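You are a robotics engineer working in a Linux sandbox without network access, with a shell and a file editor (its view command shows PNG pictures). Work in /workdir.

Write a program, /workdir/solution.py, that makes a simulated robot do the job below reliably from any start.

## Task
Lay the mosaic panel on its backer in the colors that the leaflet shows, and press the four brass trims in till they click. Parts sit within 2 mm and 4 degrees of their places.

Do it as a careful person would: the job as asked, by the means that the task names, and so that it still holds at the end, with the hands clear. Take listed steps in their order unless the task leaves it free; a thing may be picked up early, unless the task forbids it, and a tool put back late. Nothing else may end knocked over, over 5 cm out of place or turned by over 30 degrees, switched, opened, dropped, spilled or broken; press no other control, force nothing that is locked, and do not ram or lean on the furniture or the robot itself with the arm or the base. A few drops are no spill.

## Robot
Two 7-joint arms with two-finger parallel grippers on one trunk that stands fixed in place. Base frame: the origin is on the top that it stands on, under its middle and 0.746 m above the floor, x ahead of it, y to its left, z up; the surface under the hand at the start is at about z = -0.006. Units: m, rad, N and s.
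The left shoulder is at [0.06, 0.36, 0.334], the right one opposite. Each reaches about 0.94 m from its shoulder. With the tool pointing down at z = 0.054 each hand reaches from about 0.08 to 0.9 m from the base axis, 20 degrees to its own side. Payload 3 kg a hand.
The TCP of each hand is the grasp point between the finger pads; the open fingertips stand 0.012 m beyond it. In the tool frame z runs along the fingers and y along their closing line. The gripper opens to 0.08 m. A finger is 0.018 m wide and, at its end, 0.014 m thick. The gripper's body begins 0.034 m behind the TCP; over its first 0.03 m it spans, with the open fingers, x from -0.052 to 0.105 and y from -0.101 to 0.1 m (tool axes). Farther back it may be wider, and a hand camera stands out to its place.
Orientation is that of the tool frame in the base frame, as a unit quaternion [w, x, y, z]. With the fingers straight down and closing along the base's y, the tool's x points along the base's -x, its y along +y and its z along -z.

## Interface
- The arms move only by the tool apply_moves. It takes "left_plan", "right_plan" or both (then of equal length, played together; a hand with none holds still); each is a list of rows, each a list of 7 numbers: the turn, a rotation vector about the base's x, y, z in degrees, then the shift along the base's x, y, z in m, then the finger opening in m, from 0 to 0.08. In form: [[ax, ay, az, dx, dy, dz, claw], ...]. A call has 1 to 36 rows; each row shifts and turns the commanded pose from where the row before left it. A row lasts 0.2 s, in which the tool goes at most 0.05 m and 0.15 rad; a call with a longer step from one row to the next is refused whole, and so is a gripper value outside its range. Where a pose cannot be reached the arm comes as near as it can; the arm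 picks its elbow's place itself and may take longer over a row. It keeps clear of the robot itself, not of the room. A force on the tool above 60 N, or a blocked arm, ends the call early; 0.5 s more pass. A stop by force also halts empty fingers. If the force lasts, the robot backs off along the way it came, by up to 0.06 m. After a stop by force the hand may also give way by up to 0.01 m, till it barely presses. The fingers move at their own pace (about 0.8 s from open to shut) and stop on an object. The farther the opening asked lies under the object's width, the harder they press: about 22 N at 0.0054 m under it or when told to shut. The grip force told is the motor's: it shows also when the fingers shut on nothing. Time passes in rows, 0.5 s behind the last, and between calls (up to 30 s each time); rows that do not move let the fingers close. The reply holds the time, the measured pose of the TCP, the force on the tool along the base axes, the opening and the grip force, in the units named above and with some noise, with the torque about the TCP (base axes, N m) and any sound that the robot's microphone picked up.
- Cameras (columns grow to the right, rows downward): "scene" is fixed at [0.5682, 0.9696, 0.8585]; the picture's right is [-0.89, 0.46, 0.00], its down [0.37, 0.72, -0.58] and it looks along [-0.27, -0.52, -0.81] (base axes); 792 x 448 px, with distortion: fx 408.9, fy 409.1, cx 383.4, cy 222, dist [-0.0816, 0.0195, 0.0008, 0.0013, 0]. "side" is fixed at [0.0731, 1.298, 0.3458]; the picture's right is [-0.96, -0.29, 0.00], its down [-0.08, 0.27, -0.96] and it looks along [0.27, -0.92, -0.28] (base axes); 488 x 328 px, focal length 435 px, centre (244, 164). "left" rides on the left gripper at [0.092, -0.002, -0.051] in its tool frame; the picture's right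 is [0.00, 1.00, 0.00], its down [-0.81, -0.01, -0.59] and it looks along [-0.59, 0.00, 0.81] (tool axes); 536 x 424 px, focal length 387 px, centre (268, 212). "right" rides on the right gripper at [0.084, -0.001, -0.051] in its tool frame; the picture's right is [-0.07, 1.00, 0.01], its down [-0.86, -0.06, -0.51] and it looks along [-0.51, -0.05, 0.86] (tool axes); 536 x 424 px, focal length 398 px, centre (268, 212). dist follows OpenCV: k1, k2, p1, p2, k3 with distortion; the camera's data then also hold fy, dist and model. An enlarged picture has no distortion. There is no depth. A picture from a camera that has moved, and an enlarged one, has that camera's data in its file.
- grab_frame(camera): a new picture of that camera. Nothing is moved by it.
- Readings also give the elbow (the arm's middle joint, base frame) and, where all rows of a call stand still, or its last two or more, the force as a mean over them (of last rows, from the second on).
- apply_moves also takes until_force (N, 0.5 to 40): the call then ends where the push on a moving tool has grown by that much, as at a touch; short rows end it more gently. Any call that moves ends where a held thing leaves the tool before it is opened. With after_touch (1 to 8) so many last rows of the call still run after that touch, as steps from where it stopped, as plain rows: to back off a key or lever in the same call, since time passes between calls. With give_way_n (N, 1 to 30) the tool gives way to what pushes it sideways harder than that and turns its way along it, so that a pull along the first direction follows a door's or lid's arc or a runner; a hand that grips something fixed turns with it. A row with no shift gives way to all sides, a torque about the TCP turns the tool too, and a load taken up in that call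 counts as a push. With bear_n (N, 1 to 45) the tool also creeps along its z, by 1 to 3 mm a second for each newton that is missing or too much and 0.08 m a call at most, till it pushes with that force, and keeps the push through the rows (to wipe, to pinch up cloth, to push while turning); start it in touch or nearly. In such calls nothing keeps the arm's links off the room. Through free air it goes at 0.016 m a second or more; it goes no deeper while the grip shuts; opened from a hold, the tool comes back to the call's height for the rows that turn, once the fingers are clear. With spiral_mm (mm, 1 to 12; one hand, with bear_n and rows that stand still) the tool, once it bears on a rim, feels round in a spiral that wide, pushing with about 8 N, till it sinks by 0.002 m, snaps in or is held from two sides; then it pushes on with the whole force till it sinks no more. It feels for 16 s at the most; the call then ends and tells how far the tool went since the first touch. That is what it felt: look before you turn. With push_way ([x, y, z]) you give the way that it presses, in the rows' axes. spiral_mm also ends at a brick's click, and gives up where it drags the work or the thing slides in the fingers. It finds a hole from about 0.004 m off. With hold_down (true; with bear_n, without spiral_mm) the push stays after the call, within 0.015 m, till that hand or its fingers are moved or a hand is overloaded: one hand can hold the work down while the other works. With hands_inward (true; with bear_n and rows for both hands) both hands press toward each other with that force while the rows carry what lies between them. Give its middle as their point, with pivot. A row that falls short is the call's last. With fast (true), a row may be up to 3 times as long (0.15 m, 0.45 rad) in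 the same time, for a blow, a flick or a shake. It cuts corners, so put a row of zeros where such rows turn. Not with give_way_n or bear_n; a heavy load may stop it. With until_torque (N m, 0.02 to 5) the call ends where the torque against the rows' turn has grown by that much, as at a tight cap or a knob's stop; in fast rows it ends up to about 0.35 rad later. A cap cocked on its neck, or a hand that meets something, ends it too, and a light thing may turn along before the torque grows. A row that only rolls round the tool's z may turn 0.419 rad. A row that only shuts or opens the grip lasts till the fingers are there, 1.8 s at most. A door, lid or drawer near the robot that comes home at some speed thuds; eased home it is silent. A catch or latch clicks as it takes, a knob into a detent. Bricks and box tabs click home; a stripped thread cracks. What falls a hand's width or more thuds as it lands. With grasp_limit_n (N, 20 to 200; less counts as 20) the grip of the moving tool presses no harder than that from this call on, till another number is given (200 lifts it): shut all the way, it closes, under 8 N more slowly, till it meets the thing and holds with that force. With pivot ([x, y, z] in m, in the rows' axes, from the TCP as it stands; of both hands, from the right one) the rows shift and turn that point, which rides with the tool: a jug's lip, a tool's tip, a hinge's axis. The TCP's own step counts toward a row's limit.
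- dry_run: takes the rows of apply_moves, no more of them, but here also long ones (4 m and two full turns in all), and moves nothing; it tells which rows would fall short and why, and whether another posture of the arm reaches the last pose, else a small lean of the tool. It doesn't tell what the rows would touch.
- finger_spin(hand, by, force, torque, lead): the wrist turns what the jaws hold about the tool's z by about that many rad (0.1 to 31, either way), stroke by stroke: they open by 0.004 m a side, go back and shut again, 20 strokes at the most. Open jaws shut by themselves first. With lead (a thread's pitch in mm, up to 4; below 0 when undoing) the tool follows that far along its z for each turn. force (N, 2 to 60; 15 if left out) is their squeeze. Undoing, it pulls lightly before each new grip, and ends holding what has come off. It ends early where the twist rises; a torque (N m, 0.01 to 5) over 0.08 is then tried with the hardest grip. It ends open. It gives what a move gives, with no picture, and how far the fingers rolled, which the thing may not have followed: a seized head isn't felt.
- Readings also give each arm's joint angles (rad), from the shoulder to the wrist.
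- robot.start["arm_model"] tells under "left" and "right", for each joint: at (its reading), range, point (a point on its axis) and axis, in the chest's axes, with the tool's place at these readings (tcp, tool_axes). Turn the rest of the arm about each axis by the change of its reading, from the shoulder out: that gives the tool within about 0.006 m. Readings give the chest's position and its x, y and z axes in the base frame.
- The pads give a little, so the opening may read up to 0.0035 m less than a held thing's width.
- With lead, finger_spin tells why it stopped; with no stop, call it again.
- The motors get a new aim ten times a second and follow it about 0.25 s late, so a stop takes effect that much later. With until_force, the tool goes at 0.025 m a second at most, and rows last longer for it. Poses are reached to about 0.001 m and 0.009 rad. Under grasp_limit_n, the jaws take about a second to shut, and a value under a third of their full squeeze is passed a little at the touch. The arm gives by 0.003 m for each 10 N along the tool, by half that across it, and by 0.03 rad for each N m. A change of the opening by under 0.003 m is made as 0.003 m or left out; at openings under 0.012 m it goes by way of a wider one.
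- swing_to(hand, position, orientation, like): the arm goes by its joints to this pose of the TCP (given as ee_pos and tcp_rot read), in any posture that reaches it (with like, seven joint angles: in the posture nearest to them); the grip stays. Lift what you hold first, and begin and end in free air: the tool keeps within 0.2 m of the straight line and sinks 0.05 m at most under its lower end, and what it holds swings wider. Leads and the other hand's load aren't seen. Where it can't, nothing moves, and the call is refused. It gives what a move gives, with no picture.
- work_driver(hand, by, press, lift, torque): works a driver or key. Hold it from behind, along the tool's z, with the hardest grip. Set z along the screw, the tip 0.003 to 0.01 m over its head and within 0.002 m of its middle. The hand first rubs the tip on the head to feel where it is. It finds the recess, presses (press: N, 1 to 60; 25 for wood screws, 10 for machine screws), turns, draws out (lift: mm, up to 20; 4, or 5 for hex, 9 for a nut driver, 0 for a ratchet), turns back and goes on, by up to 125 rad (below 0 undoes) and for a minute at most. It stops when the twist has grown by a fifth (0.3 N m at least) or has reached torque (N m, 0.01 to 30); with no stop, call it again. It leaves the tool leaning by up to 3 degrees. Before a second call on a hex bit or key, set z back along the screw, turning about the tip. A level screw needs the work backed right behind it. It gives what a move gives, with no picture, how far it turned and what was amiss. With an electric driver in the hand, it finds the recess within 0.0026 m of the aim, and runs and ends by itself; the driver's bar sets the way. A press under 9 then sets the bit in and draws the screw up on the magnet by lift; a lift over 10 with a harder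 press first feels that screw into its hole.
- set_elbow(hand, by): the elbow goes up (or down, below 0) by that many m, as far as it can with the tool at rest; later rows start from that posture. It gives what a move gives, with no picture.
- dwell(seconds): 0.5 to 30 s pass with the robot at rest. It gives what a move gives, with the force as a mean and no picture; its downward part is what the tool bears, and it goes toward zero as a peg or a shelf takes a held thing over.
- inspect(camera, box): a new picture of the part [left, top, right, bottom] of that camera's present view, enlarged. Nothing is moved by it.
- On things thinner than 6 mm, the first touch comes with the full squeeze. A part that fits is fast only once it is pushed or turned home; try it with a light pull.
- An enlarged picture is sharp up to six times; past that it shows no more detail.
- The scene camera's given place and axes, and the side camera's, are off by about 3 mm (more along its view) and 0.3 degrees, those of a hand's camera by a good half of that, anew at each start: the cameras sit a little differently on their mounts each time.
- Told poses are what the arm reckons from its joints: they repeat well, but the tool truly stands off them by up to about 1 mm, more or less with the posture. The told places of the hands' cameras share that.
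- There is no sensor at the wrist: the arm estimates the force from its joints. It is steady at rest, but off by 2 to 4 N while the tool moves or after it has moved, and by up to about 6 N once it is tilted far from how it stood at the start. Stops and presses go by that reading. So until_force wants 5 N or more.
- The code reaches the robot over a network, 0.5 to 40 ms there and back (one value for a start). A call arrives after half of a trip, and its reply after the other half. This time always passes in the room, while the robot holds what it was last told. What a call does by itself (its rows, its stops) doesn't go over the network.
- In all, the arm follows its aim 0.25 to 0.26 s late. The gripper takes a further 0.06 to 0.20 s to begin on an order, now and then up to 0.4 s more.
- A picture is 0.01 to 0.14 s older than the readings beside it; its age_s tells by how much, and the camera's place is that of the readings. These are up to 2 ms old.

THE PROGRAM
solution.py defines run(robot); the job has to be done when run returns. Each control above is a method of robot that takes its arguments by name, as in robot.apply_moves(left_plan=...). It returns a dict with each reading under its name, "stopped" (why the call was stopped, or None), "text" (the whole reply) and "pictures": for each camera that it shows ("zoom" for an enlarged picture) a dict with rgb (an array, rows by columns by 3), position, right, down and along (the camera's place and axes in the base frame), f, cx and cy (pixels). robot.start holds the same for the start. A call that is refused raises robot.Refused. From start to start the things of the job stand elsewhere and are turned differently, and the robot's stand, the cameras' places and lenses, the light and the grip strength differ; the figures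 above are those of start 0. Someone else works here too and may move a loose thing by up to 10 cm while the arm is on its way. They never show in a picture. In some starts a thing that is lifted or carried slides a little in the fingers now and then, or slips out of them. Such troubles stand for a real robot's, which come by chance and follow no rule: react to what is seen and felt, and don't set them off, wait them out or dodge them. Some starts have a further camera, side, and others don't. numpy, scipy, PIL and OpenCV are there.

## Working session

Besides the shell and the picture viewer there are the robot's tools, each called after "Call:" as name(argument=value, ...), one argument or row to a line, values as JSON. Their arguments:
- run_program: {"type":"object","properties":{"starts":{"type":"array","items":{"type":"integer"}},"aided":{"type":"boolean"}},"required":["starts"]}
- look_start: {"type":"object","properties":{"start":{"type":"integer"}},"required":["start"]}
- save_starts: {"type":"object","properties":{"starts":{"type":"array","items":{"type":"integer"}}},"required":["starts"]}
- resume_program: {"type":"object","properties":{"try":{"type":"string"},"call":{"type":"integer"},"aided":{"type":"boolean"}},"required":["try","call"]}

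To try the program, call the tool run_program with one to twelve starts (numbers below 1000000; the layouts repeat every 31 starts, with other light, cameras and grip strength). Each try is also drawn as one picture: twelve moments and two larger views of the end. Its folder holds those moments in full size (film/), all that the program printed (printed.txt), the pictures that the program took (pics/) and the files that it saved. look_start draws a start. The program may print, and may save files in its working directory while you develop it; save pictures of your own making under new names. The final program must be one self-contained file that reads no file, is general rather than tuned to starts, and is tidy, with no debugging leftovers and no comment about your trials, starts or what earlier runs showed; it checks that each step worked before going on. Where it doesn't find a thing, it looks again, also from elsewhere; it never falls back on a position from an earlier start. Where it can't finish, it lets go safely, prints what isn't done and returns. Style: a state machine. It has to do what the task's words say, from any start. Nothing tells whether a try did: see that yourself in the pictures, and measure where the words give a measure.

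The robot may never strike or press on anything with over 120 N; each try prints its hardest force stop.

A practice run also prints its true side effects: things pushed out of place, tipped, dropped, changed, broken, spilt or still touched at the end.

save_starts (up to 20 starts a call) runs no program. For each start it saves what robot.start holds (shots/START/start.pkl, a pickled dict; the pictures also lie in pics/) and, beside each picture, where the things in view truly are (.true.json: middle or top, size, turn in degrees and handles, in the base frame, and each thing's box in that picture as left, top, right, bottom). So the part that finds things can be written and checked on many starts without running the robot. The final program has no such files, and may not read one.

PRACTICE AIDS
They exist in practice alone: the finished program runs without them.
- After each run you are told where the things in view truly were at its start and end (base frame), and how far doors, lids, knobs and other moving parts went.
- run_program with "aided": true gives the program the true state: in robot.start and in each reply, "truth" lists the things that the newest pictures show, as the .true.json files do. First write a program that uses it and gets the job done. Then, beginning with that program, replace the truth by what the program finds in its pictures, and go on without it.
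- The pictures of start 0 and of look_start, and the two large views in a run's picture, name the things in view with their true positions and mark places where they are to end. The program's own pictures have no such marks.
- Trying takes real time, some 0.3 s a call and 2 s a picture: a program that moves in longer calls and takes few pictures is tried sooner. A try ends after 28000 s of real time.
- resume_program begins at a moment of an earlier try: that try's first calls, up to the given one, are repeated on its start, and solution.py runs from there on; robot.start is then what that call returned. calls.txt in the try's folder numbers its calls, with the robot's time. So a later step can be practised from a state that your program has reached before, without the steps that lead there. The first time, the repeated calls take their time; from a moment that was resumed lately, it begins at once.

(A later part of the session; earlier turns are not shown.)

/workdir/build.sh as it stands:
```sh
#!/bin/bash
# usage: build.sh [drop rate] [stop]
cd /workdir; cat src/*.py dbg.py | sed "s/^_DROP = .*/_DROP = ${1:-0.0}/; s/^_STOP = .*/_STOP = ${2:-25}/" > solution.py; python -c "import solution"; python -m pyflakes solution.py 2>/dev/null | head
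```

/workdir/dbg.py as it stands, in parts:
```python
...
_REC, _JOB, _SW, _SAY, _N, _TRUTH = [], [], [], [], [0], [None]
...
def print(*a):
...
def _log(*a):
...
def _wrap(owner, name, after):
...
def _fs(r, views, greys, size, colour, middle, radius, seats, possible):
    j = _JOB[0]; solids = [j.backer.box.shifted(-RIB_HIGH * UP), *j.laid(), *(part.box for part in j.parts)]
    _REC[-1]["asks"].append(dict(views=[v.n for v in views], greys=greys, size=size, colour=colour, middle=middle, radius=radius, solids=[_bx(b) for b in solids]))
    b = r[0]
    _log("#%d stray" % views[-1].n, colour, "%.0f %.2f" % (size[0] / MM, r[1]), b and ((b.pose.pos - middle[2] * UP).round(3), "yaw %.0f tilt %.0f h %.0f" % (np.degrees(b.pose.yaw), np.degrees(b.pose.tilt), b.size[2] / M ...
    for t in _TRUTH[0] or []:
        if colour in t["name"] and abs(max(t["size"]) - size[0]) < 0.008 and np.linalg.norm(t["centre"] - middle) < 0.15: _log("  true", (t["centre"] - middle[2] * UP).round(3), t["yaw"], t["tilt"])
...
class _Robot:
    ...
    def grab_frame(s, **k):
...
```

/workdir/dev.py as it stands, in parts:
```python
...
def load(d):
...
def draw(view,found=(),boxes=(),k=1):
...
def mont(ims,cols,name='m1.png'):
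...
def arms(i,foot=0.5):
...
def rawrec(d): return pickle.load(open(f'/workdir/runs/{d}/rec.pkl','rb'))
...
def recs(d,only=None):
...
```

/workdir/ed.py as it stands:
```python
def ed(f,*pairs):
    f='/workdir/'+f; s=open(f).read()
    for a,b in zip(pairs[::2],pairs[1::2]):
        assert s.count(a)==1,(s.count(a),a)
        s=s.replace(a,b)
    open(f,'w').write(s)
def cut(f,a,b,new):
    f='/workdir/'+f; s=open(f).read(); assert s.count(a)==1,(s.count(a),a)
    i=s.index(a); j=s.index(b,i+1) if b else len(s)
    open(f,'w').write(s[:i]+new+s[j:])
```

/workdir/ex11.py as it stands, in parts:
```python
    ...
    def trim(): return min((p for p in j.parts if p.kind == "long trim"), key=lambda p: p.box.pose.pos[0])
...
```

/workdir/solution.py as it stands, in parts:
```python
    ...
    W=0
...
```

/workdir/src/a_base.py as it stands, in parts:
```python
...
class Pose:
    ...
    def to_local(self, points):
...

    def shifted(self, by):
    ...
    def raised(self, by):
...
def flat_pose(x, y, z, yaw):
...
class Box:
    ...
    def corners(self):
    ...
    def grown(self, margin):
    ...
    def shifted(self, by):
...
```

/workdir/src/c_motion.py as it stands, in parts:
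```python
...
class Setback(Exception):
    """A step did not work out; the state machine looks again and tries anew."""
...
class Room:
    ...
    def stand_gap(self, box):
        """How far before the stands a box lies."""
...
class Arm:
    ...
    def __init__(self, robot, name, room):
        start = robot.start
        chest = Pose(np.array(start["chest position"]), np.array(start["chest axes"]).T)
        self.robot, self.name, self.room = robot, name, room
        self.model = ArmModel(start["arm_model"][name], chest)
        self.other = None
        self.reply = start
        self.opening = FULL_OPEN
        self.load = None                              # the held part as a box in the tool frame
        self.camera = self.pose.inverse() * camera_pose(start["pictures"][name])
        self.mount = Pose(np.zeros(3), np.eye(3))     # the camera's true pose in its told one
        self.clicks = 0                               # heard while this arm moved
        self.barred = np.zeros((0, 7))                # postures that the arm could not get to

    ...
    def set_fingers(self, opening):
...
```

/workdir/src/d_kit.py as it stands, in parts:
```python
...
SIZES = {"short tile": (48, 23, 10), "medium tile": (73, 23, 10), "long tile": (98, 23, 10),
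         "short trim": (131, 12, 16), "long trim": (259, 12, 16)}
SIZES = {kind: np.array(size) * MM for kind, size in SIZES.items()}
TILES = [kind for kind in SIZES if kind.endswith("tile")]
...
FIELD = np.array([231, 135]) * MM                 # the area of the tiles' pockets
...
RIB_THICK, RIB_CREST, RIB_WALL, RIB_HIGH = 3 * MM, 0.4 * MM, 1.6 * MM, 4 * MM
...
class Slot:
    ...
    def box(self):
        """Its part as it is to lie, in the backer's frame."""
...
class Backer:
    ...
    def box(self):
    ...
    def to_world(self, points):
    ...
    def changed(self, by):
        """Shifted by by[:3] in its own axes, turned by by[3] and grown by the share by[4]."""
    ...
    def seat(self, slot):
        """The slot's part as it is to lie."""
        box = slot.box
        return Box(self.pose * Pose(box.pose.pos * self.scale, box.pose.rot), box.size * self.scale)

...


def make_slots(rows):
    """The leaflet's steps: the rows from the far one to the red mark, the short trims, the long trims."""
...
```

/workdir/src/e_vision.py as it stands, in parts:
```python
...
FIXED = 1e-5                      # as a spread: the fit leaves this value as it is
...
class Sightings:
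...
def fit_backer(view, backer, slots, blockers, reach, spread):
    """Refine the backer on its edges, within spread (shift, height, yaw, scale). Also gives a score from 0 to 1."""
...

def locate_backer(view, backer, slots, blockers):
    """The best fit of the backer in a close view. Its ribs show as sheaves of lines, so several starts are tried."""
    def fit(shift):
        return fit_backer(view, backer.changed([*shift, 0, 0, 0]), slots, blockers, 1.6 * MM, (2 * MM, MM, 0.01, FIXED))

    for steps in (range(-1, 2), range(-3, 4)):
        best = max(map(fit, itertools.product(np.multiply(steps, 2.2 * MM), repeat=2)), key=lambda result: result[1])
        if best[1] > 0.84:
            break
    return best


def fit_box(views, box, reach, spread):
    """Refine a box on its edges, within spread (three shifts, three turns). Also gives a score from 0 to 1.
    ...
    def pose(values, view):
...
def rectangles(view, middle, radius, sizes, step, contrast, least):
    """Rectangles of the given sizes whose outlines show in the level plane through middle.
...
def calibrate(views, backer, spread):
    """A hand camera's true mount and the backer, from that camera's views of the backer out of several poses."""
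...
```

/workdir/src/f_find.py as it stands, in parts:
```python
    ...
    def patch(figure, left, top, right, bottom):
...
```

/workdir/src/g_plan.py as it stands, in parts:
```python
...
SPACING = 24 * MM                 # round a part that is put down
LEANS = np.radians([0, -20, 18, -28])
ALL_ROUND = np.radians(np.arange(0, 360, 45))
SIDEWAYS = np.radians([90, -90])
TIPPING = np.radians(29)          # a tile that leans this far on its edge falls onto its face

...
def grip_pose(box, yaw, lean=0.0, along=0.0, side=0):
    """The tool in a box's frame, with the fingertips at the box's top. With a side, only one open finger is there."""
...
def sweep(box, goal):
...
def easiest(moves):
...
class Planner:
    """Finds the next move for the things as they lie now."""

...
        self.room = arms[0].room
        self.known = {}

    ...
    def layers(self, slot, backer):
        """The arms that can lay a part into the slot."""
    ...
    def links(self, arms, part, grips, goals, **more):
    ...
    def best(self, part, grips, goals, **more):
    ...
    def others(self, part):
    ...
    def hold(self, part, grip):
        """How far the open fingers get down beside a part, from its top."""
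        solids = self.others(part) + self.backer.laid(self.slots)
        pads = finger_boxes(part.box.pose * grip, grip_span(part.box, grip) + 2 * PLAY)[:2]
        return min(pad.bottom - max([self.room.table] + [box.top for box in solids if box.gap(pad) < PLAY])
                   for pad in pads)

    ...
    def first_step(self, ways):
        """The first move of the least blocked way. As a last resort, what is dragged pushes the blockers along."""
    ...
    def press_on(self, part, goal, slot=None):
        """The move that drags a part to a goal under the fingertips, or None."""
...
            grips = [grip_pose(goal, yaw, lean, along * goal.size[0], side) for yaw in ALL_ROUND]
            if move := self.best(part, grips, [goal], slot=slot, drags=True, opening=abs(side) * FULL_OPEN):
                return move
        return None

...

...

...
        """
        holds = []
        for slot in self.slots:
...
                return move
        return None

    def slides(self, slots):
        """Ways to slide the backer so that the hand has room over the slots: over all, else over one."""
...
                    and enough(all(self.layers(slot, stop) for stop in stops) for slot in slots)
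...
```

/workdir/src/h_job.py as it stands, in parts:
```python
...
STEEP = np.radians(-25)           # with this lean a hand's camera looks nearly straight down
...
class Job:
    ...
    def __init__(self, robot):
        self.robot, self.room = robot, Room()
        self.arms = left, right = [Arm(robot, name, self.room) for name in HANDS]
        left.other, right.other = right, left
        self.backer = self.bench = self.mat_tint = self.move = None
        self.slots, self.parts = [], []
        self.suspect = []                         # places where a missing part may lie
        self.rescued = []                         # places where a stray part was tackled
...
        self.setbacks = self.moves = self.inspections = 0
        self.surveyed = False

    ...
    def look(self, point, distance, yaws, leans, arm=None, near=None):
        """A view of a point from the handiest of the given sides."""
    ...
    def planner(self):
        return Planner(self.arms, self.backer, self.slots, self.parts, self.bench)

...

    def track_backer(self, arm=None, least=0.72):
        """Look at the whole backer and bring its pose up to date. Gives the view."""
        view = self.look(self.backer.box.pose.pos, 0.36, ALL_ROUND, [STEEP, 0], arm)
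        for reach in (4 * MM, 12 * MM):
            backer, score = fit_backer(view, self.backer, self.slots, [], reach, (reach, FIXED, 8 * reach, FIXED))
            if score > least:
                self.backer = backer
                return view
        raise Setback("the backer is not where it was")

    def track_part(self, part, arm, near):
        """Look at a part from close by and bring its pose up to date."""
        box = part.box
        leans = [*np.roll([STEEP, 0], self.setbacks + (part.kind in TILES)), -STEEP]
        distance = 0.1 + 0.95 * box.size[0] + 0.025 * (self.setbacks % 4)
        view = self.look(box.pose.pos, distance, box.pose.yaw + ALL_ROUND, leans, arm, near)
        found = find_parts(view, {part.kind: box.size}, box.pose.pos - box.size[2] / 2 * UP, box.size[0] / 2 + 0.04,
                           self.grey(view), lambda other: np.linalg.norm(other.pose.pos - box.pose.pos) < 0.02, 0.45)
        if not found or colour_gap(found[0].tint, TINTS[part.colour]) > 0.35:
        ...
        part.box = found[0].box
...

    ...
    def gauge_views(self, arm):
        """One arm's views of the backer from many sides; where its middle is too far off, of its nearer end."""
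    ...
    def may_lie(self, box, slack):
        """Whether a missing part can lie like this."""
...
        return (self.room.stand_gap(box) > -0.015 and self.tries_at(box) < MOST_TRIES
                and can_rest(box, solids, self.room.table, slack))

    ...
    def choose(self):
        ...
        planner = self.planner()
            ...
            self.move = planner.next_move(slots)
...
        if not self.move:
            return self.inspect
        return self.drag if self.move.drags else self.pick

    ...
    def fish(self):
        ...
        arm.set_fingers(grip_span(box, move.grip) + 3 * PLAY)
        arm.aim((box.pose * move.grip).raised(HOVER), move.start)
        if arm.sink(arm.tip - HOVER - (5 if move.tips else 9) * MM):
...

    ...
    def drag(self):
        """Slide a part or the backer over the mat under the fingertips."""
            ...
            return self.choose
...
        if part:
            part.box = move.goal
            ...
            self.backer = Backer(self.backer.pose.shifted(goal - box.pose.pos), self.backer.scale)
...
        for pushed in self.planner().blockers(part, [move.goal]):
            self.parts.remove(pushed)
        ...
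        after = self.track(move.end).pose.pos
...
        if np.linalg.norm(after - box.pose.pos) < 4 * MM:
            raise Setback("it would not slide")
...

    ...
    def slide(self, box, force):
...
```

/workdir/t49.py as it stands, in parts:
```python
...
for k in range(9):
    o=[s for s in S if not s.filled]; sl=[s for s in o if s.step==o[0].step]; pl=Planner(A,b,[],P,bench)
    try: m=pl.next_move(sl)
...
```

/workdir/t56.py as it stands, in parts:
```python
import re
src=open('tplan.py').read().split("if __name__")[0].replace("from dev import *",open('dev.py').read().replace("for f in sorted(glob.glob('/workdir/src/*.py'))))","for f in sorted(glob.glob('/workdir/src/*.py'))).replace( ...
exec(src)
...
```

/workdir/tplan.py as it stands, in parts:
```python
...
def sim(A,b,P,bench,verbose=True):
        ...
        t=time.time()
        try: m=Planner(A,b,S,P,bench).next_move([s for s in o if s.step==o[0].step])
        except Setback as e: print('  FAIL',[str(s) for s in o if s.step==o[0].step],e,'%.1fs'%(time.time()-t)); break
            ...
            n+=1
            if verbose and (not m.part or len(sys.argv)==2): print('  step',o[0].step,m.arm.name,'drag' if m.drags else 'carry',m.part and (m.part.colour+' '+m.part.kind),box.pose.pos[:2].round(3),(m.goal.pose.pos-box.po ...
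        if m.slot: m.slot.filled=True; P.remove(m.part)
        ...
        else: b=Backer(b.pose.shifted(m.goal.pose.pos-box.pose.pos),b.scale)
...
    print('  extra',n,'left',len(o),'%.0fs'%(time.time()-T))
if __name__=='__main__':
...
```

```bash
cd /workdir && python - <<'E'
from ed import *
cut('src/g_plan.py','    def slides(self, slots):',None,'''    def haul(self, way):
        """The move that slides the backer across its rows, or None.

        The fingertips bear down where they cannot slip far: in an empty pocket, or right behind a long trim.
        """
        holds = []
        for slot in self.slots:
            if slot.kind in TILES and not slot.filled:
                leeway = SIZES[slot.kind][0] / 2 - FINGER_THICK - 2 * PLAY
                holds.append((np.clip(0, slot.x - leeway, slot.x + leeway), slot.y))
            elif slot.filled and slot.kind == "long trim" and slot.y * way > 0:
                holds.append((0, np.sign(way) * (FIELD[1] / 2 - FINGER_WIDE / 2 / self.backer.scale - MM)))
        goal = self.backer.changed([0, way, 0, 0, 0]).box
        for x, y in sorted(holds, key=lambda hold: abs(hold[0]) - 0.1 * np.sign(way) * hold[1]) or [(0, 0)]:
            grips = [grip_pose(goal, yaw).shifted(np.array([x, y, 0]) * self.backer.scale) for yaw in SIDEWAYS]
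            if move := self.best(None, grips, [goal], drags=True):
                return move
        return None

    def slides(self, slots):
        """Ways to slide the backer so that the hand has room over the slots: over all, else over one."""
        for enough, far, side in itertools.product((all, any), np.arange(1, 8) * 0.01, (-1, 1)):
            stops = [self.backer.changed([0, side * (far + more), 0, 0, 0]) for more in (0, 5 * MM)]
            if (self.room.stand_gap(stops[1].box) > min(5 * MM, self.room.stand_gap(self.backer.box))
                    and enough(all(self.layers(slot, stop) for stop in stops) for slot in slots)
                    and (move := self.haul(side * (far + 5 * MM)))):
                yield move, [patch.grown(2 * MM) for patch in sweep(self.backer.box, move.goal)]


''')
ed('src/g_plan.py',
'''    def __init__(self, arms, backer, laid, parts, bench):
        self.arms, self.backer, self.laid, self.parts, self.bench = arms, backer, laid, parts, bench
''','''    def __init__(self, arms, backer, slots, parts, bench):
        self.arms, self.backer, self.slots, self.parts, self.bench = arms, backer, slots, parts, bench
''',
'self.others(part) + self.laid','self.others(part) + self.backer.laid(self.slots)',
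'ALL_ROUND = np.radians(np.arange(0, 360, 45))\n','ALL_ROUND = np.radians(np.arange(0, 360, 45))\nSIDEWAYS = np.radians([90, -90])\n',
'''drags a part or the backer to a goal under the fingertips, or None."""
        for side, along, lean in itertools.product((0, 1, -1), (0, 0.3, -0.3), LEANS) if part else [(0, 0, 0)]:''','''drags a part to a goal under the fingertips, or None."""
        for side, along, lean in itertools.product((0, 1, -1), (0, 0.3, -0.3), LEANS):''')
ed('src/d_kit.py','''box.size * self.scale)

''','''box.size * self.scale)

    def laid(self, slots):
        return [self.seat(slot) for slot in slots if slot.filled]

''')
ed('src/h_job.py','SIDEWAYS = np.radians([90, -90])\n','',
'''    def laid(self):
        return [self.backer.seat(slot) for slot in self.slots if slot.filled]

''','',
'Planner(self.arms, self.backer, self.laid(), self.parts, self.bench)','Planner(self.arms, self.backer, self.slots, self.parts, self.bench)',
'''        solids = [self.backer.box.shifted(-RIB_HIGH * UP), *self.laid(), *(part.box for part in self.parts)]
''','''        solids = [self.backer.box.shifted(-RIB_HIGH * UP), *self.backer.laid(self.slots)]
        solids += [part.box for part in self.parts]
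''',
'''        self.slid = np.zeros(3)                   # how far the robot has slid the backer
''','''        self.slid = 0.0                           # how far the robot has slid the backer across its rows
''',
'''        elif np.linalg.norm(self.slid) > 0.035:
            self.move = planner.first_step(lambda: planner.slides_by(-self.slid))
        else:
            return self.inspect
''','''        elif abs(self.slid) > 0.03:
            self.move = next(filter(None, (planner.haul(-share * self.slid) for share in (0.85, 0.7, 0.5, 0.3))), None)
        if not self.move:
            return self.inspect
''',
'''        self.slide(box, min(30, (8 if part else 14) + 4 * self.setbacks))
''','''        self.slide(box, min(30, 8 + 4 * self.setbacks) if part else 8)
''',
'''            self.slid += goal - box.pose.pos
''','''            self.slid += (goal - box.pose.pos) @ box.pose.rot[:, 1]
''',
'''        self.slid += 0 if part else after - goal
''','''        self.slid += 0 if part else (after - goal) @ box.pose.rot[:, 1]
''',
'move.grip).raised(16 * MM), move.start)','move.grip).raised(HOVER), move.start)')
ed('tplan.py','Planner(A,b,[],P,bench)','Planner(A,b,S,P,bench)',
"if verbose: print(","if verbose and (not m.part or len(sys.argv)==2): print(",
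"'lean %.0f along %.3f cost","m.grip.pos[:2].round(3),'lean %.0f along %.3f cost",
"    print('  extra'","""    sl=b0.pose.to_local(b.pose.pos)[1]; print('  slid %.3f'%sl,[bool(Planner(A,b,S,P,bench).haul(-sh*sl)) for sh in (.85,.7,.5,.3)],end='')
    print('  extra'""")
ed('dbg_side.py','j.laid()','j.slots')
E
(python tplan.py 0 1 2 3 4 5 6 7 8 9 10 > o1.txt & python tplan.py 11 12 13 14 15 16 17 18 19 20 > o2.txt; wait); cat o1.txt o2.txt | sed 's/lean 0 along [-0-9.]* //; s/drag None//; s/  */ /g'
```

```text
0 [ 0.4068 0.3649 -0.0052] gap 0.019 19
 step 2 left [0.407 0.365] [-0.044 0.011] [0. 0.025] cost 0.6 0.3s
 slid -0.045 [True, True, True, True] extra 9 left 0 9s
1 [ 0.3547 -0.1208 -0.006 ] gap 0.015 19
 step 2 left [ 0.355 -0.121] [-0.025 0.001] [0. 0.027] cost 0.2 0.3s
 step 8 left [ 0.33 -0.12] [-0.025 0.001] [ 0. -0.057] cost 0.2 0.2s
 slid -0.050 [True, True, True, True] extra 9 left 0 10s
2 [ 0.3616 0.4149 -0.0094] gap 0.013 19
 step 2 left [0.362 0.415] [-0.035 0. ] [0. 0.027] cost 1.2 0.3s
 step 8 left [0.327 0.415] [ 0.025 -0. ] [0. 0.] cost 4.1 0.6s
 step 8 left [0.352 0.415] [-0.045 0. ] [ 0. -0.057] cost 3.8 0.2s
 slid -0.055 [True, True, True, True] extra 10 left 0 8s
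3 [ 0.4049 0.4594 -0.0008] gap 0.015 19
 step 2 left [0.405 0.459] [-0.025 0.002] [0. 0.029] cost 0.3 0.7s
 FAIL ['brass long trim of step 8'] there is no room to get at the next part or its place 0.5s
 slid -0.025 [True, True, True, True] extra 7 left 1 7s
4 [ 0.372 -0.0978 -0.0069] gap 0.041 19
 step 8 left [ 0.372 -0.098] [-0.025 0.001] [ 0. -0.055] cost 0.2 0.2s
 slid -0.025 [True, True, True, True] extra 7 left 0 9s
5 [ 0.3749 0.0407 -0.0027] gap 0.032 19
 step 2 right [0.375 0.041] [-0.015 0.002] [0. 0.025] cost 0.2 0.3s
 step 8 right [0.36 0.042] [-0.025 0.003] [ 0. -0.054] cost 0.2 0.2s
 slid -0.040 [True, True, True, True] extra 8 left 0 15s
6 [ 0.3692 -0.094 -0.0088] gap 0.020 19
 step 2 right [ 0.369 -0.094] [-0.025 0.003] [0. 0.025] cost 0.2 0.2s
 step 8 left [ 0.344 -0.091] [-0.015 0.002] [ 0. -0.053] cost 0.2 0.1s
 slid -0.040 [True, True, True, True] extra 9 left 0 12s
7 [ 0.3695 -0.079 -0.0027] gap 0.014 19
 step 2 right [ 0.369 -0.079] [-0.035 -0.001] [0. 0.029] cost 0.2 0.3s
 step 8 left [ 0.334 -0.08 ] [-0.015 -0. ] [ 0. -0.062] cost 0.2 0.1s
 slid -0.050 [True, True, True, True] extra 7 left 0 10s
8 [ 0.404 0.4001 -0.0041] gap 0.012 19
 step 2 left [0.404 0.4 ] [-0.035 0.003] [0. 0.028] cost 0.4 0.3s
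 step 8 left [0.369 0.403] [-0.025 0.002] [ 0. -0.06] cost 3.9 0.2s
 slid -0.060 [True, True, True, True] extra 9 left 0 8s
9 [ 0.3544 -0.058 -0.0031] gap 0.011 19
 step 2 left [ 0.354 -0.058] [-0.035 -0.001] [0. 0.027] cost 0.2 0.7s
 step 8 left [ 0.319 -0.059] [-0.025 -0.001] [ 0. -0.056] cost 0.2 0.2s
 slid -0.060 [True, True, True, True] extra 11 left 0 10s
10 [ 0.3474 -0.1245 -0.0014] gap 0.023 19
 step 2 left [ 0.347 -0.125] [-0.025 0.002] [0. 0.026] cost 0.2 0.3s
 step 8 left [ 0.322 -0.123] [-0.025 0.002] [ 0. -0.056] cost 0.2 0.2s
 slid -0.050 [True, True, True, True] extra 13 left 0 33s
11 [ 0.3767 -0.0506 -0.0055] gap 0.020 19
 step 2 left [ 0.377 -0.051] [-0.025 -0.005] [0. 0.027] cost 0.2 0.4s
 step 8 left [ 0.352 -0.055] [-0.015 -0.003] [ 0. -0.058] cost 0.2 0.1s
 slid -0.040 [True, True, True, True] extra 8 left 0 11s
12 [ 0.3957 0.3963 -0.0021] gap 0.015 19
 step 2 left [0.396 0.396] [-0.035 0.002] [0. 0.028] cost 0.6 0.4s
 step 8 left [0.361 0.398] [-0.015 0.001] [ 0. -0.059] cost 3.9 0.1s
 slid -0.050 [True, True, True, True] extra 9 left 0 15s
13 [ 0.3502 0.116 -0.0059] gap 0.021 19
 step 2 right [0.35 0.116] [-0.025 -0. ] [0. 0.027] cost 0.1 0.2s
 step 8 right [0.325 0.116] [-0.025 -0. ] [ 0. -0.058] cost 0.1 0.2s
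 slid -0.050 [True, True, True, True] extra 14 left 0 23s
14 [ 0.4006 0.3973 -0.0093] gap 0.022 19
 step 2 left [0.401 0.397] [-0.025 0.002] [0. 0.029] cost 0.4 0.3s
 step 8 left [0.376 0.399] [-0.025 0.002] [ 0. -0.062] cost 3.6 0.2s
 slid -0.050 [True, True, True, True] extra 9 left 0 8s
15 [ 0.3746 -0.0347 -0.0042] gap 0.016 19
 step 2 left [ 0.375 -0.035] [-0.035 0. ] [0. 0.026] cost 0.2 0.3s
 step 8 left [ 0.34 -0.034] [-0.015 0. ] [ 0. -0.056] cost 0.2 0.2s
 slid -0.050 [True, True, True, True] extra 10 left 0 14s
16 [ 0.3794 -0.0364 -0.0057] gap 0.011 19
 step 2 left [ 0.379 -0.036] [-0.035 -0.004] [0. 0.027] cost 0.2 0.4s
 step 8 right [ 0.345 -0.04 ] [-0.015 -0.002] [ 0. -0.058] cost 0.2 0.1s
 slid -0.050 [True, True, True, True] extra 10 left 0 11s
17 [ 0.3725 -0.0223 -0.0069] gap 0.036 19
 step 2 right [ 0.373 -0.022] [-0.015 0.002] [0. 0.027] cost 0.1 1.0s
 step 8 right [ 0.358 -0.02 ] [-0.025 0.003] [ 0. -0.058] cost 0.2 0.2s
 slid -0.040 [True, True, True, True] extra 10 left 0 12s
18 [ 0.3843 -0.0438 -0.0081] gap 0.014 19
 step 2 right [ 0.384 -0.044] [-0.025 0.003] [0. 0.029] cost 0.2 0.3s
 step 8 right [ 0.359 -0.041] [-0.025 0.003] [ 0. -0.062] cost 0.2 0.2s
 slid -0.050 [True, True, True, True] extra 10 left 0 23s
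19 [ 0.3924 -0.0993 -0.005 ] gap 0.011 19
 step 2 left [ 0.392 -0.099] [-0.035 0.004] [0. 0.028] cost 0.2 0.3s
 step 8 left [ 0.358 -0.095] [-0.015 0.002] [ 0. -0.059] cost 0.2 0.2s
 slid -0.050 [True, True, True, True] extra 8 left 0 10s
20 [ 0.3806 -0.0608 -0.0018] gap 0.030 19
 step 2 right [ 0.381 -0.061] [-0.015 -0.001] [0. 0.027] cost 0.1 0.3s
 step 8 right [ 0.366 -0.062] [-0.025 -0.002] [ 0. -0.058] cost 0.2 0.2s
 slid -0.040 [True, True, True, True] extra 10 left 0 14s
```

```bash
cd /workdir && python - <<'E'
from ed import *
cut('src/g_plan.py','    def haul(self, way):','    def slides(self, slots):','''    def footholds(self, side):
        """Points of the backer from which the fingertips cannot slip far toward that side, the best first.

        In an empty pocket a rib stops them, in an empty channel the tiles, and on the outer row a trim.
        """
        points = []
        for slot in self.slots:
            leeway = SIZES[slot.kind][0] / 2 - FINGER_THICK - 2 * PLAY
            if slot.kind in TILES and not slot.filled:
                points.append((np.clip(0, slot.x - leeway, slot.x + leeway), slot.y, 0))
            elif slot.kind == "long trim" and slot.filled == (slot.y * side > 0):
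                rib = np.sign(slot.y) * FIELD[1] / 2
                points.append((0, rib - side * (FINGER_WIDE / 2 + MM) / self.backer.scale, 0))
        return sorted(points, key=lambda point: abs(point[0]) - 0.1 * side * point[1])

    def haul(self, way):
        """The move that slides the backer across its rows, or None."""
        goal = self.backer.changed([0, way, 0, 0, 0]).box
        for point in np.array([*self.footholds(np.sign(way)), (0, 0, 0)]) * self.backer.scale:
            grips = [grip_pose(goal, yaw, lean).shifted(point) for lean in (0, -0.13, 0.13) for yaw in SIDEWAYS]
            moves = self.links(self.arms, None, grips, [goal], drags=True)
            if move := easiest(replace(move, cost=move.cost + 8 * move.grip.tilt) for move in moves):
                return move
        return None

''')
ed('tplan.py',"[bool(Planner(A,b,S,P,bench).haul(-sh*sl)) for sh in (.85,.7,.5,.3)]","[(m:=Planner(A,b,S,P,bench).haul(-sh*sl)) and '%.2f/%.0f'%(m.grip.pos[1],np.degrees(m.grip.tilt)) for sh in (.85,.7,.5)]",
"'lean %.0f along %.3f cost %.1f %.1fs'%(np.degrees(m.grip.tilt),m.grip.to_world(TIP*UP)[0],m.cost,time.time()-t)","'lean %.0f cost %.1f'%(np.degrees(m.grip.tilt),m.cost)")
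E
(python tplan.py 0 2 3 1 9 > o1.txt & python tplan.py 8 12 14 17 > o2.txt; wait); cat o1.txt o2.txt | sed 's/drag None//; s/  */ /g'
```

```text
0 [ 0.4068 0.3649 -0.0052] gap 0.019 19
 step 2 left [0.407 0.365] [-0.044 0.011] [0. 0.025] lean 0 cost 0.6
 slid -0.045 ['0.05/0', '0.05/0', '0.05/0'] extra 9 left 0 11s
2 [ 0.3616 0.4149 -0.0094] gap 0.013 19
 step 2 left [0.362 0.415] [-0.035 0. ] [0. 0.027] lean 0 cost 1.2
 step 8 left [0.327 0.415] [-0.025 0. ] [0. 0.077] lean 0 cost 0.7
 step 8 left [0.302 0.415] [ 0.055 -0. ] [0. 0.057] lean 0 cost 0.9
 slid -0.005 ['0.06/0', '0.06/0', '0.06/0'] extra 10 left 0 10s
3 [ 0.4049 0.4594 -0.0008] gap 0.015 19
 step 2 left [0.405 0.459] [-0.025 0.002] [0. 0.029] lean 0 cost 0.3
 step 8 left [0.38 0.461] [-0.025 0.002] [ 0. -0.063] lean 7 cost 3.9
 slid -0.050 ['0.06/0', '0.06/0', '0.06/0'] extra 9 left 0 9s
1 [ 0.3547 -0.1208 -0.006 ] gap 0.015 19
 step 2 left [ 0.355 -0.121] [-0.025 0.001] [0. 0.027] lean 0 cost 0.2
 step 8 left [ 0.33 -0.12] [-0.025 0.001] [ 0. -0.057] lean 0 cost 0.2
 slid -0.050 ['0.06/0', '0.06/0', '0.06/0'] extra 9 left 0 11s
9 [ 0.3544 -0.058 -0.0031] gap 0.011 19
 step 2 left [ 0.354 -0.058] [-0.035 -0.001] [0. 0.027] lean 0 cost 0.2
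 step 8 left [ 0.319 -0.059] [-0.025 -0.001] [ 0. -0.056] lean 0 cost 0.2
 slid -0.060 ['0.06/0', '0.06/0', '0.06/0'] extra 11 left 0 14s
8 [ 0.404 0.4001 -0.0041] gap 0.012 19
 step 2 left [0.404 0.4 ] [-0.035 0.003] [0. 0.028] lean 0 cost 0.4
 step 8 left [0.369 0.403] [-0.025 0.002] [ 0. -0.06] lean 0 cost 3.9
 slid -0.060 ['0.06/0', '0.06/0', '0.06/0'] extra 9 left 0 10s
12 [ 0.3957 0.3963 -0.0021] gap 0.015 19
 step 2 left [0.396 0.396] [-0.035 0.002] [0. 0.028] lean 0 cost 0.6
 step 8 left [0.361 0.398] [-0.015 0.001] [ 0. -0.059] lean 0 cost 3.9
 slid -0.050 ['0.06/0', '0.06/0', '0.06/0'] extra 9 left 0 17s
14 [ 0.4006 0.3973 -0.0093] gap 0.022 19
 step 2 left [0.401 0.397] [-0.025 0.002] [0. 0.029] lean 0 cost 0.4
 step 8 left [0.376 0.399] [-0.025 0.002] [ 0. -0.062] lean 0 cost 3.6
 slid -0.050 ['0.06/0', '0.06/0', '0.06/0'] extra 9 left 0 10s
17 [ 0.3725 -0.0223 -0.0069] gap 0.036 19
 step 2 right [ 0.373 -0.022] [-0.015 0.002] [0. 0.027] lean 0 cost 0.1
 step 8 right [ 0.358 -0.02 ] [-0.025 0.003] [ 0. -0.058] lean 0 cost 0.2
 slid -0.040 ['0.06/0', '0.06/0', '0.06/0'] extra 10 left 0 16s
```

```bash
cd /workdir && python - <<'E'
from ed import *
cut('src/g_plan.py','    def footholds(self, side):','    def slides(self, slots):','''    def footholds(self, side):
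        """Points of the backer from which the fingertips cannot slip far toward that side.

        In an empty pocket a rib stops them, in an empty channel the tiles, and on the outer row a trim.
        """
        for slot in self.slots:
            leeway = SIZES[slot.kind][0] / 2 - FINGER_THICK - 2 * PLAY
            if slot.kind in TILES and not slot.filled:
                yield np.clip(0, slot.x - leeway, slot.x + leeway) * self.backer.scale, slot.y * self.backer.scale
            elif slot.kind == "long trim" and slot.filled == (slot.y * side > 0):
                yield 0, np.sign(slot.y) * FIELD[1] / 2 * self.backer.scale - side * (FINGER_WIDE / 2 + MM)

    def haul(self, way):
        """The move that slides the backer across its rows, or None. Pulled on its middle line it stays straight."""
        goal, side, moves = self.backer.changed([0, way, 0, 0, 0]).box, np.sign(way), []
        for (x, y), lean in itertools.product(self.footholds(side), (0, -0.13, 0.13)):
            grips = [grip_pose(goal, yaw, lean).shifted([x, y, 0]) for yaw in SIDEWAYS]
            if move := self.best(None, grips, [goal], drags=True):
                moves.append(replace(move, cost=move.cost + 8 * abs(lean) + 100 * abs(x) - 8 * side * y))
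        return easiest(moves)

''')
E
grep -n "927.\|928\.\|929\." runs/037_start17/calls.txt; ./build.sh; python - <<'E'
import pickle,numpy as np
l=pickle.load(open('/workdir/runs/037_start17/lay.pkl','rb'))
open('/workdir/solution.py','a').write(f'''
def run(robot):
    j = Job(_Robot(robot)); _JOB[:] = [j, "probe"]
    j.room.foot_y, j.room.foot_x = np.array({l['foot'][0][::20].round(4).tolist()+[2]}), np.array({l['foot'][1][::20].round(4).tolist()+[float(l['foot'][1][-1])]})
    j.room.ends = {[float(x) for x in l['ends']]}
    b = {[float(x) for x in l['backer']]}
    j.backer = Backer(flat_pose(0.355, -0.026, b[2], b[3]), b[4]); j.room.table = b[2]
    j.bench = Box(flat_pose(0.37, b[1] + 0.03, b[2], 0), np.array([0.5, 0.8, 0]))
    K = dict(s="short tile", m="medium tile", l="long tile"); w = "lsm mls sml lms msl".split()
    j.slots = make_slots([[(K[c], "white") for c in r] for r in w])
    for s in j.slots[:18]: s.filled = True
    j.arms[0].set_fingers(FULL_OPEN); j.arms[1].set_fingers(FULL_OPEN)
    for a in j.arms:
        a.mount, _ = calibrate(list(itertools.islice(j.gauge_views(a), 5)), j.backer, (2 * MM, 0.3 * MM, 0.02, 0.001))
    foot = Planner.footholds
    for k, (way, pick) in enumerate([(-0.02, 0), (-0.015, 1), (-0.015, 1), (-0.02, 0)]):
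        Planner.footholds = lambda p, side: [list(foot(p, side))[pick]]
        j.track_backer()
        j.move = j.planner().haul(way)
        print("0 HAUL", way, j.move.arm.name, j.move.grip.pos)
        try: j.drag()
        except Setback as e: print("x", e)
        print("0 true", [(t["centre"], t["yaw"]) for t in _TRUTH[0] if "backer" in t["name"]], sorted({{round(float(t["centre"][2]), 3) for t in _TRUTH[0] if "tile" in t["name"]}}))
_wrap(Arm, "play", lambda r, a, rows, **k: "bear_n" in k and _log("F", a.reply[a.name + "_ft_force"], a.pose.pos))
''')
E
```

```text
641:641 927.6 s apply_moves
642:642 928.5 s apply_moves
```

Call:
resume_program(
  try="037_start17",
  call=642,
  aided=true,
)

```text
start 17: the program crashed; ended at 927 s after 0 calls; force stops 0; side effects: none; picture: runs/039_start17/film.png
truly, at the start (base frame, m): ribbed backer middle [0.373, -0.022, 0.001], turned -97.0 degrees; long white tile middle [0.409, 0.18, -0.002], turned -97.0 degrees; short black tile middle [0.436, -0.214, -0.002], turned 90.0 degrees; medium brown tile middle [0.49, 0.351, -0.002], turned -103.0 degrees; medium green tile middle [0.278, 0.209, -0.002], turned 93.0 degrees; long brown tile middle [0.275, 0.312, -0.002], turned -82.0 degrees; short white tile middle [0.318, -0.22, -0.002], turned -84.0 degrees; short brown tile middle [0.262, -0.199, -0.002], turned -89.0 degrees; medium white tile middle [0.336, 0.389, -0.002], turned 61.0 degrees; long black tile middle [0.465, 0.179, -0.002], turned -91.0 degrees; long green tile middle [0.195, 0.22, -0.002], turned -66.0 degrees; medium black tile middle [0.44, 0.299, -0.002], turned -98.0 degrees; short brown tile middle [0.361, -0.208, -0.002], turned -90.0 degrees; medium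 brown tile middle [0.395, 0.344, -0.002], turned -102.0 degrees; short green tile middle [0.121, -0.227, -0.002], turned 56.0 degrees; long white tile middle [0.353, 0.195, -0.002], turned -98.0 degrees
truly, at the end (base frame, m): ribbed backer middle [0.354, -0.026, 0.001], turned -97.0 degrees; long white tile middle [0.417, 0.032, 0.01], turned -97.0 degrees; short black tile middle [0.407, -0.046, 0.01], turned 83.0 degrees; medium brown tile middle [0.31, 0.058, 0.01], turned -97.0 degrees; medium green tile middle [0.391, 0.048, 0.01], turned 83.0 degrees; long brown tile middle [0.381, -0.042, 0.01], turned -97.0 degrees; short white tile middle [0.371, -0.12, 0.01], turned -97.0 degrees; short brown tile middle [0.316, -0.113, 0.01], turned -97.0 degrees; medium white tile middle [0.358, -0.001, 0.01], turned -97.0 degrees; long black tile middle [0.347, -0.091, 0.01], turned -97.0 degrees; long green tile middle [0.335, 0.042, 0.01], turned -97.0 degrees; medium black tile middle [0.325, -0.048, 0.01], turned -97.0 degrees; short brown tile middle [0.366, 0.064, 0.01], turned -97.0 degrees; medium brown tile middle [0.399, -0.11, 0.01], turned -97.0 degrees; short green tile middle [0.302, -0.007, 0.01], turned 83.0 degrees; long white tile middle [0.292, -0.084, 0.01], turned -98.0 degrees
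Traceback (most recent call last):
  File "solution.py", line 2282, in run
    j = Job(_Robot(robot)); _JOB[:] = [j, "probe"]
            ~~~~~~^^^^^^^
  File "solution.py", line 2251, in __init__
    def __init__(s, r): s._r = r; s.rng = np.random.default_rng(int(r.start["pictures"]["scene"]["rgb"].sum())); s.load = None; s.n = 0
                                                                    ~~~~~~~~~~~~~~~~~~~^^^^^^^^^
KeyError: 'scene'
```

```bash
cd /workdir && cat runs/039_start17/log.txt | cut -c1-150
```

```text
(no output)
```

```bash
cd /workdir && python - <<'E'
import pickle
st=pickle.load(open('shots/17/start.pkl','rb'))
s=open('solution.py').read()
s=s.replace('''    j = Job(_Robot(robot)); _JOB[:] = [j, "probe"]''','''    robot.start["pictures"] = {c: robot.grab_frame(camera=c)["pictures"][c] for c in ("scene", "left", "right")}
    robot.start.setdefault("arm_model", %r)
    j = Job(_Robot(robot)); _JOB[:] = [j, "probe"]'''%st['arm_model'])
open('solution.py','w').write(s); open('probe17.py','w').write(s[s.rindex('def run(robot)'):])
E
grep -c "array" probe17.py
```

```text
2
```

Call:
resume_program(
  try="037_start17",
  call=642,
  aided=true,
)

```text
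start 17: the program ran to its end; ended at 1054 s after 103 calls; force stops 0; side effects: none; picture: runs/040_start17/film.png
truly, at the start (base frame, m): ribbed backer middle [0.373, -0.022, 0.001], turned -97.0 degrees; long white tile middle [0.409, 0.18, -0.002], turned -97.0 degrees; short black tile middle [0.436, -0.214, -0.002], turned 90.0 degrees; medium brown tile middle [0.49, 0.351, -0.002], turned -103.0 degrees; medium green tile middle [0.278, 0.209, -0.002], turned 93.0 degrees; long brown tile middle [0.275, 0.312, -0.002], turned -82.0 degrees; short white tile middle [0.318, -0.22, -0.002], turned -84.0 degrees; short brown tile middle [0.262, -0.199, -0.002], turned -89.0 degrees; medium white tile middle [0.336, 0.389, -0.002], turned 61.0 degrees; long black tile middle [0.465, 0.179, -0.002], turned -91.0 degrees; long green tile middle [0.195, 0.22, -0.002], turned -66.0 degrees; medium black tile middle [0.44, 0.299, -0.002], turned -98.0 degrees; short brown tile middle [0.361, -0.208, -0.002], turned -90.0 degrees; medium brown tile middle [0.395, 0.344, -0.002], turned -102.0 degrees; short green tile middle [0.121, -0.227, -0.002], turned 56.0 degrees; long white tile middle [0.353, 0.195, -0.002], turned -98.0 degrees
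truly, at the end (base frame, m): ribbed backer middle [0.311, -0.019, 0.001], turned -98.0 degrees; long white tile middle [0.375, 0.038, 0.01], turned -98.0 degrees; short black tile middle [0.363, -0.039, 0.01], turned 82.0 degrees; medium brown tile middle [0.268, 0.065, 0.01], turned -98.0 degrees; medium green tile middle [0.349, 0.055, 0.01], turned 82.0 degrees; long brown tile middle [0.337, -0.035, 0.01], turned -98.0 degrees; short white tile middle [0.326, -0.113, 0.01], turned -98.0 degrees; short brown tile middle [0.272, -0.105, 0.01], turned -98.0 degrees; medium white tile middle [0.315, 0.006, 0.01], turned -98.0 degrees; long black tile middle [0.303, -0.084, 0.01], turned -98.0 degrees; long green tile middle [0.293, 0.049, 0.01], turned -98.0 degrees; medium black tile middle [0.281, -0.04, 0.01], turned -98.0 degrees; short brown tile middle [0.324, 0.071, 0.01], turned -98.0 degrees; medium brown tile middle [0.355, -0.104, 0.01], turned -98.0 degrees; short green tile middle [0.258, 0.002, 0.01], turned 82.0 degrees; long white tile middle [0.248, -0.076, 0.01], turned -98.0 degrees
```

```bash
cd /workdir && cat runs/040_start17/log.txt | cut -c1-150
```

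```text
    #10 backer 0.74 d [-0.8  0.2 -0. ] 0.09 deg
0 HAUL -0.02 right [ 0.     -0.0585  0.0201]
 987.1 drag
    #11 backer 0.75 d [-0.  -0.2 -0. ] -0.03 deg
    touch 22.3 over table, 14.1 over lowest
    F [11.2, -2.0, 5.4] [ 0.2805 -0.0157  0.0273]
    #12 backer 0.31 d [-1.7  0.2 -0. ] -0.01 deg
    #12 backer 0.73 d [ 6.4 -0.8 -0. ] -0.02 deg
0 true [([0.341, -0.024, 0.001], -97.0)] [0.01]
    #13 backer 0.73 d [-0.2 -0.  -0. ] -0.01 deg
0 HAUL -0.015 right [0.     0.0785 0.0201]
1004.9 drag
    #14 backer 0.73 d [-0.  0. -0.] -0.01 deg
    touch 16.0 over table, 7.8 over lowest
    F [10.7, -5.2, 5.0] [ 0.4067 -0.0318  0.0214]
    #15 backer 0.32 d [-0.7  1.1 -0. ] -0.27 deg
    #15 backer 0.73 d [ 7.3  0.  -0. ] -0.35 deg
0 true [([0.333, -0.022, 0.001], -98.0)] [0.01]
    #16 backer 0.72 d [-0.1 -0.  -0. ] -0.01 deg
0 HAUL -0.015 right [0.     0.0785 0.0201]
1022.3 drag
    #17 backer 0.72 d [-0.  0. -0.] 0.00 deg
    touch 16.3 over table, 8.1 over lowest
    F [11.4, -4.7, 3.6] [ 0.3994 -0.0306  0.0213]
    #18 backer 0.31 d [-0.6  0.1 -0. ] 0.00 deg
    #18 backer 0.74 d [ 7.4 -0.9 -0. ] -0.05 deg
0 true [([0.326, -0.021, 0.001], -98.0)] [0.01]
    #19 backer 0.72 d [ 0.2 -0.1 -0. ] 0.01 deg
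0 HAUL -0.02 right [ 0.     -0.0585  0.0201]
1039.3 drag
    #20 backer 0.72 d [-0.  0. -0.] 0.00 deg
    touch 22.2 over table, 14.0 over lowest
    F [10.9, -4.1, 6.7] [ 0.2508 -0.0104  0.0271]
    #21 backer 0.31 d [-2.8  1.  -0. ] -0.17 deg
    #21 backer 0.72 d [ 5.4 -0.1 -0. ] -0.25 deg
x the backer is not where it was
0 true [([0.311, -0.019, 0.001], -98.0)] [0.01]
```

```bash
cd /workdir && python - <<'E'
from ed import *
ed('src/g_plan.py','for more in (0, 5 * MM)]','for more in (0, LAG)]','self.haul(side * (far + 5 * MM))','self.haul(side * (far + LAG))',
'LEANS = np.radians','LAG = 7 * MM                      # the backer follows the fingers that slide it within so much\nLEANS = np.radians')
cut('src/h_job.py','    def track_backer(self','    def track_part','''    def track_backer(self, arm=None, least=0.64):
        """Look at the whole backer and bring its pose up to date."""
        view = self.look(self.backer.box.pose.pos, 0.36, ALL_ROUND, [STEEP, 0], arm)
        backer, score = follow_backer(view, self.backer, self.slots)
        if score < least:
            raise Setback("the backer is not where it was")
        self.backer = backer

''')
ed('src/e_vision.py','def locate_backer(view','''def follow_backer(view, backer, slots):
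    """The best fit of the backer in a view of the whole, after it may have slid or turned a little."""
    fits = [fit_backer(view, backer.changed([0, by, 0, 0, 0]), slots, [], reach, (reach, FIXED, 8 * reach, FIXED))
            for reach in (4 * MM, 12 * MM) for by in (0, -reach, reach)]
    return max(fits, key=lambda fit: fit[1])


def locate_backer(view''')
E
cat > t64.py <<'E'
from dev import *
rng=np.random.default_rng(0)
for s in sys.argv[1:]:
    R=rawrec('037_start'+s); idx=[n for n,e in enumerate(R) if e['state']=='regain' or e['state']=='drag' and e['part'] is None]
    good,bad,miss=[],[],0
    for v in recs(R,idx[::max(1,len(idx)//6)]):
        t=next((t for t in v.truth if 'backer' in t['name']),None)
        b=Backer(flat_pose(*t['centre'][:2],v.backer.pose.pos[2],v.backer.pose.yaw),v.backer.scale); b,sc=follow_backer(v,b,v.slots); good.append(sc)
        for k in range(6):
            d=rng.normal(0,1,3)*[0.012,0.02,0.04]
            c,sc=follow_backer(v,b.changed([d[0],d[1],0,d[2],0]),v.slots)
            err=abs(c.box.corners()-b.box.corners()).max()
            if err>2.5*MM: bad.append((round(sc,2),round(float(err/MM))))
    print(s,np.round(sorted(good)[:3],2),len(bad),sorted(bad)[-3:])
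E
(python t64.py 11 13 15 17 19 > o1.txt & python t64.py 12 14 16 18 20 > o2.txt; wait); cat o1.txt o2.txt
```

```text
11 [0.78 0.79 0.8 ] 27 [(0.52, 22), (0.53, 15), (0.64, 5)]
13 [0.73 0.74 0.8 ] 22 [(0.5, 8), (0.5, 24), (0.54, 27)]
15 [0.75 0.76 0.76] 20 [(0.49, 23), (0.52, 19), (0.58, 21)]
17 [0.73 0.86 0.87] 9 [(0.49, 28), (0.57, 23), (0.57, 23)]
19 [0.81 0.82 0.82] 21 [(0.56, 23), (0.57, 24), (0.57, 28)]
12 [0.75 0.78 0.78] 25 [(0.55, 17), (0.56, 24), (0.57, 8)]
14 [0.91 0.91 0.92] 23 [(0.56, 8), (0.56, 25), (0.59, 25)]
16 [0.8  0.8  0.81] 19 [(0.55, 20), (0.55, 20), (0.55, 20)]
18 [0.74 0.8  0.81] 16 [(0.49, 15), (0.55, 8), (0.56, 29)]
20 [0.82 0.84 0.87] 7 [(0.35, 27), (0.39, 12), (0.42, 23)]
```

```bash
cd /workdir && sed -i 's/least=0.64/least=0.67/' src/h_job.py && cat > t65.py <<'E'
from dev import *
ims=[]; out=[]
for s,t in ((11,895.1),(12,1328.7),(13,152.0),(13,1005.4),(14,1062.3),(14,1131.7)):
    R=rawrec(f'037_start{s}'); n=next(n for n,e in enumerate(R) if e['t']>t); v=recs(R,[n])[0]; out.append(R[n]); box=v.part
    mid=box.pose.pos+box.size[2]/2*UP
    rs=rectangles(v,mid,box.size[0]/2+0.04,{'k':box.size},2*MM,0.12,0.1)[:3]
    b,f=fit_box([v],box,4*MM,(5*MM,5*MM,FIXED,FIXED,FIXED,0.1))
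    print(s,n,[(round(float(r[0]),2),(box.pose.to_local(r[2].pos)[:2]/MM).round()) for r in rs],'fit %.2f'%f,(box.pose.to_local(b.pose.pos)/MM).round(1))
    ims.append(draw(v,boxes=[box]))
mont(ims,3); pickle.dump(out,open('o65.pkl','wb'))
E
python t65.py; sed -n '/^def rectangles/,$p' src/e_vision.py | sed -n '18,45p'
```

```text
11 70 [(0.42, array([ 16., -74.])), (0.38, array([ 24., -30.])), (0.36, array([-23.,  10.]))] fit 0.74 [1.8 1.6 0. ]
12 144 [(0.48, array([  2., -38.])), (0.46, array([ 11., -55.])), (0.46, array([ 13., -55.]))] fit 0.73 [-0.8 -1.2  0. ]
13 24 [(0.98, array([25., 94.])), (0.97, array([0., 0.])), (0.75, array([ -2., -12.]))] fit 0.97 [ 0.7  0.  -0. ]
13 75 [(0.55, array([-11.,  51.])), (0.49, array([-44.,  45.])), (0.43, array([7., 7.]))] fit 0.93 [ 0.1 -1.  -0. ]
14 96 [(0.39, array([  5., -60.])), (0.39, array([  5., -62.])), (0.36, array([-0.,  2.]))] fit 0.74 [-0.1  1.  -0. ]
14 103 [(0.4, array([  0., -68.])), (0.35, array([ -9., -61.])), (0.33, array([-27.,   8.]))] fit 0.74 [ 0.  -0.2 -0. ]
        steps = [np.sqrt(cv2.transform(s * s, np.ones((1, 3)))) for s in steps]
        ends, sides = (np.clip(a - 0.5 * b, 0, None) ** 2 * valid for a, b in (steps, steps[::-1]))
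        doubtful = cv2.warpAffine(covered, warp, (size, size)) / 2
        ends, sides = (np.maximum(edge / (edge + contrast ** 2), doubtful) for edge in (ends, sides))
        for key, (length, width, _) in sizes.items():
            long, wide = round(length / step), round(width / step)
            end = cv2.blur(ends, (1, int(0.8 * wide) | 1))
            side = cv2.blur(sides, (int(0.9 * long) | 1, 1))
            four = [np.roll(end, long // 2, 1), np.roll(end, long // 2 - long, 1),
                    np.roll(side, wide // 2, 0), np.roll(side, wide // 2 - wide, 0)]
            crossing = cv2.dilate(end, np.ones((1, max(1, long - 9))))
            score = np.minimum.reduce(four) / 2 + sum(four) / 8 - 0.15 * crossing
            score[:, :long // 2] = score[:, -long // 2:] = 0
            score = cv2.warpAffine(score, warp, (size, size), flags=cv2.WARP_INVERSE_MAP | cv2.INTER_NEAREST)
            better = score > best[key][0]
            best[key][0][better], best[key][1][better] = score[better], np.radians(degrees)
    found = []
    for key, (score, yaw) in best.items():
        for row, column in np.argwhere((score > least) & (score >= ndimage.maximum_filter(score, 7))):
            found.append((float(score[row, column]), key, Pose(points[row, column], turn_z(float(yaw[row, column])))))
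    return sorted(found, key=lambda item: -item[0])


def aim_point(view, height):
    """Where the middle of the picture meets the level plane at that height."""
    way = view.pose.rot[:, 2]
    return view.pose.pos + way * (height - view.pose.pos[2]) / way[2]
```

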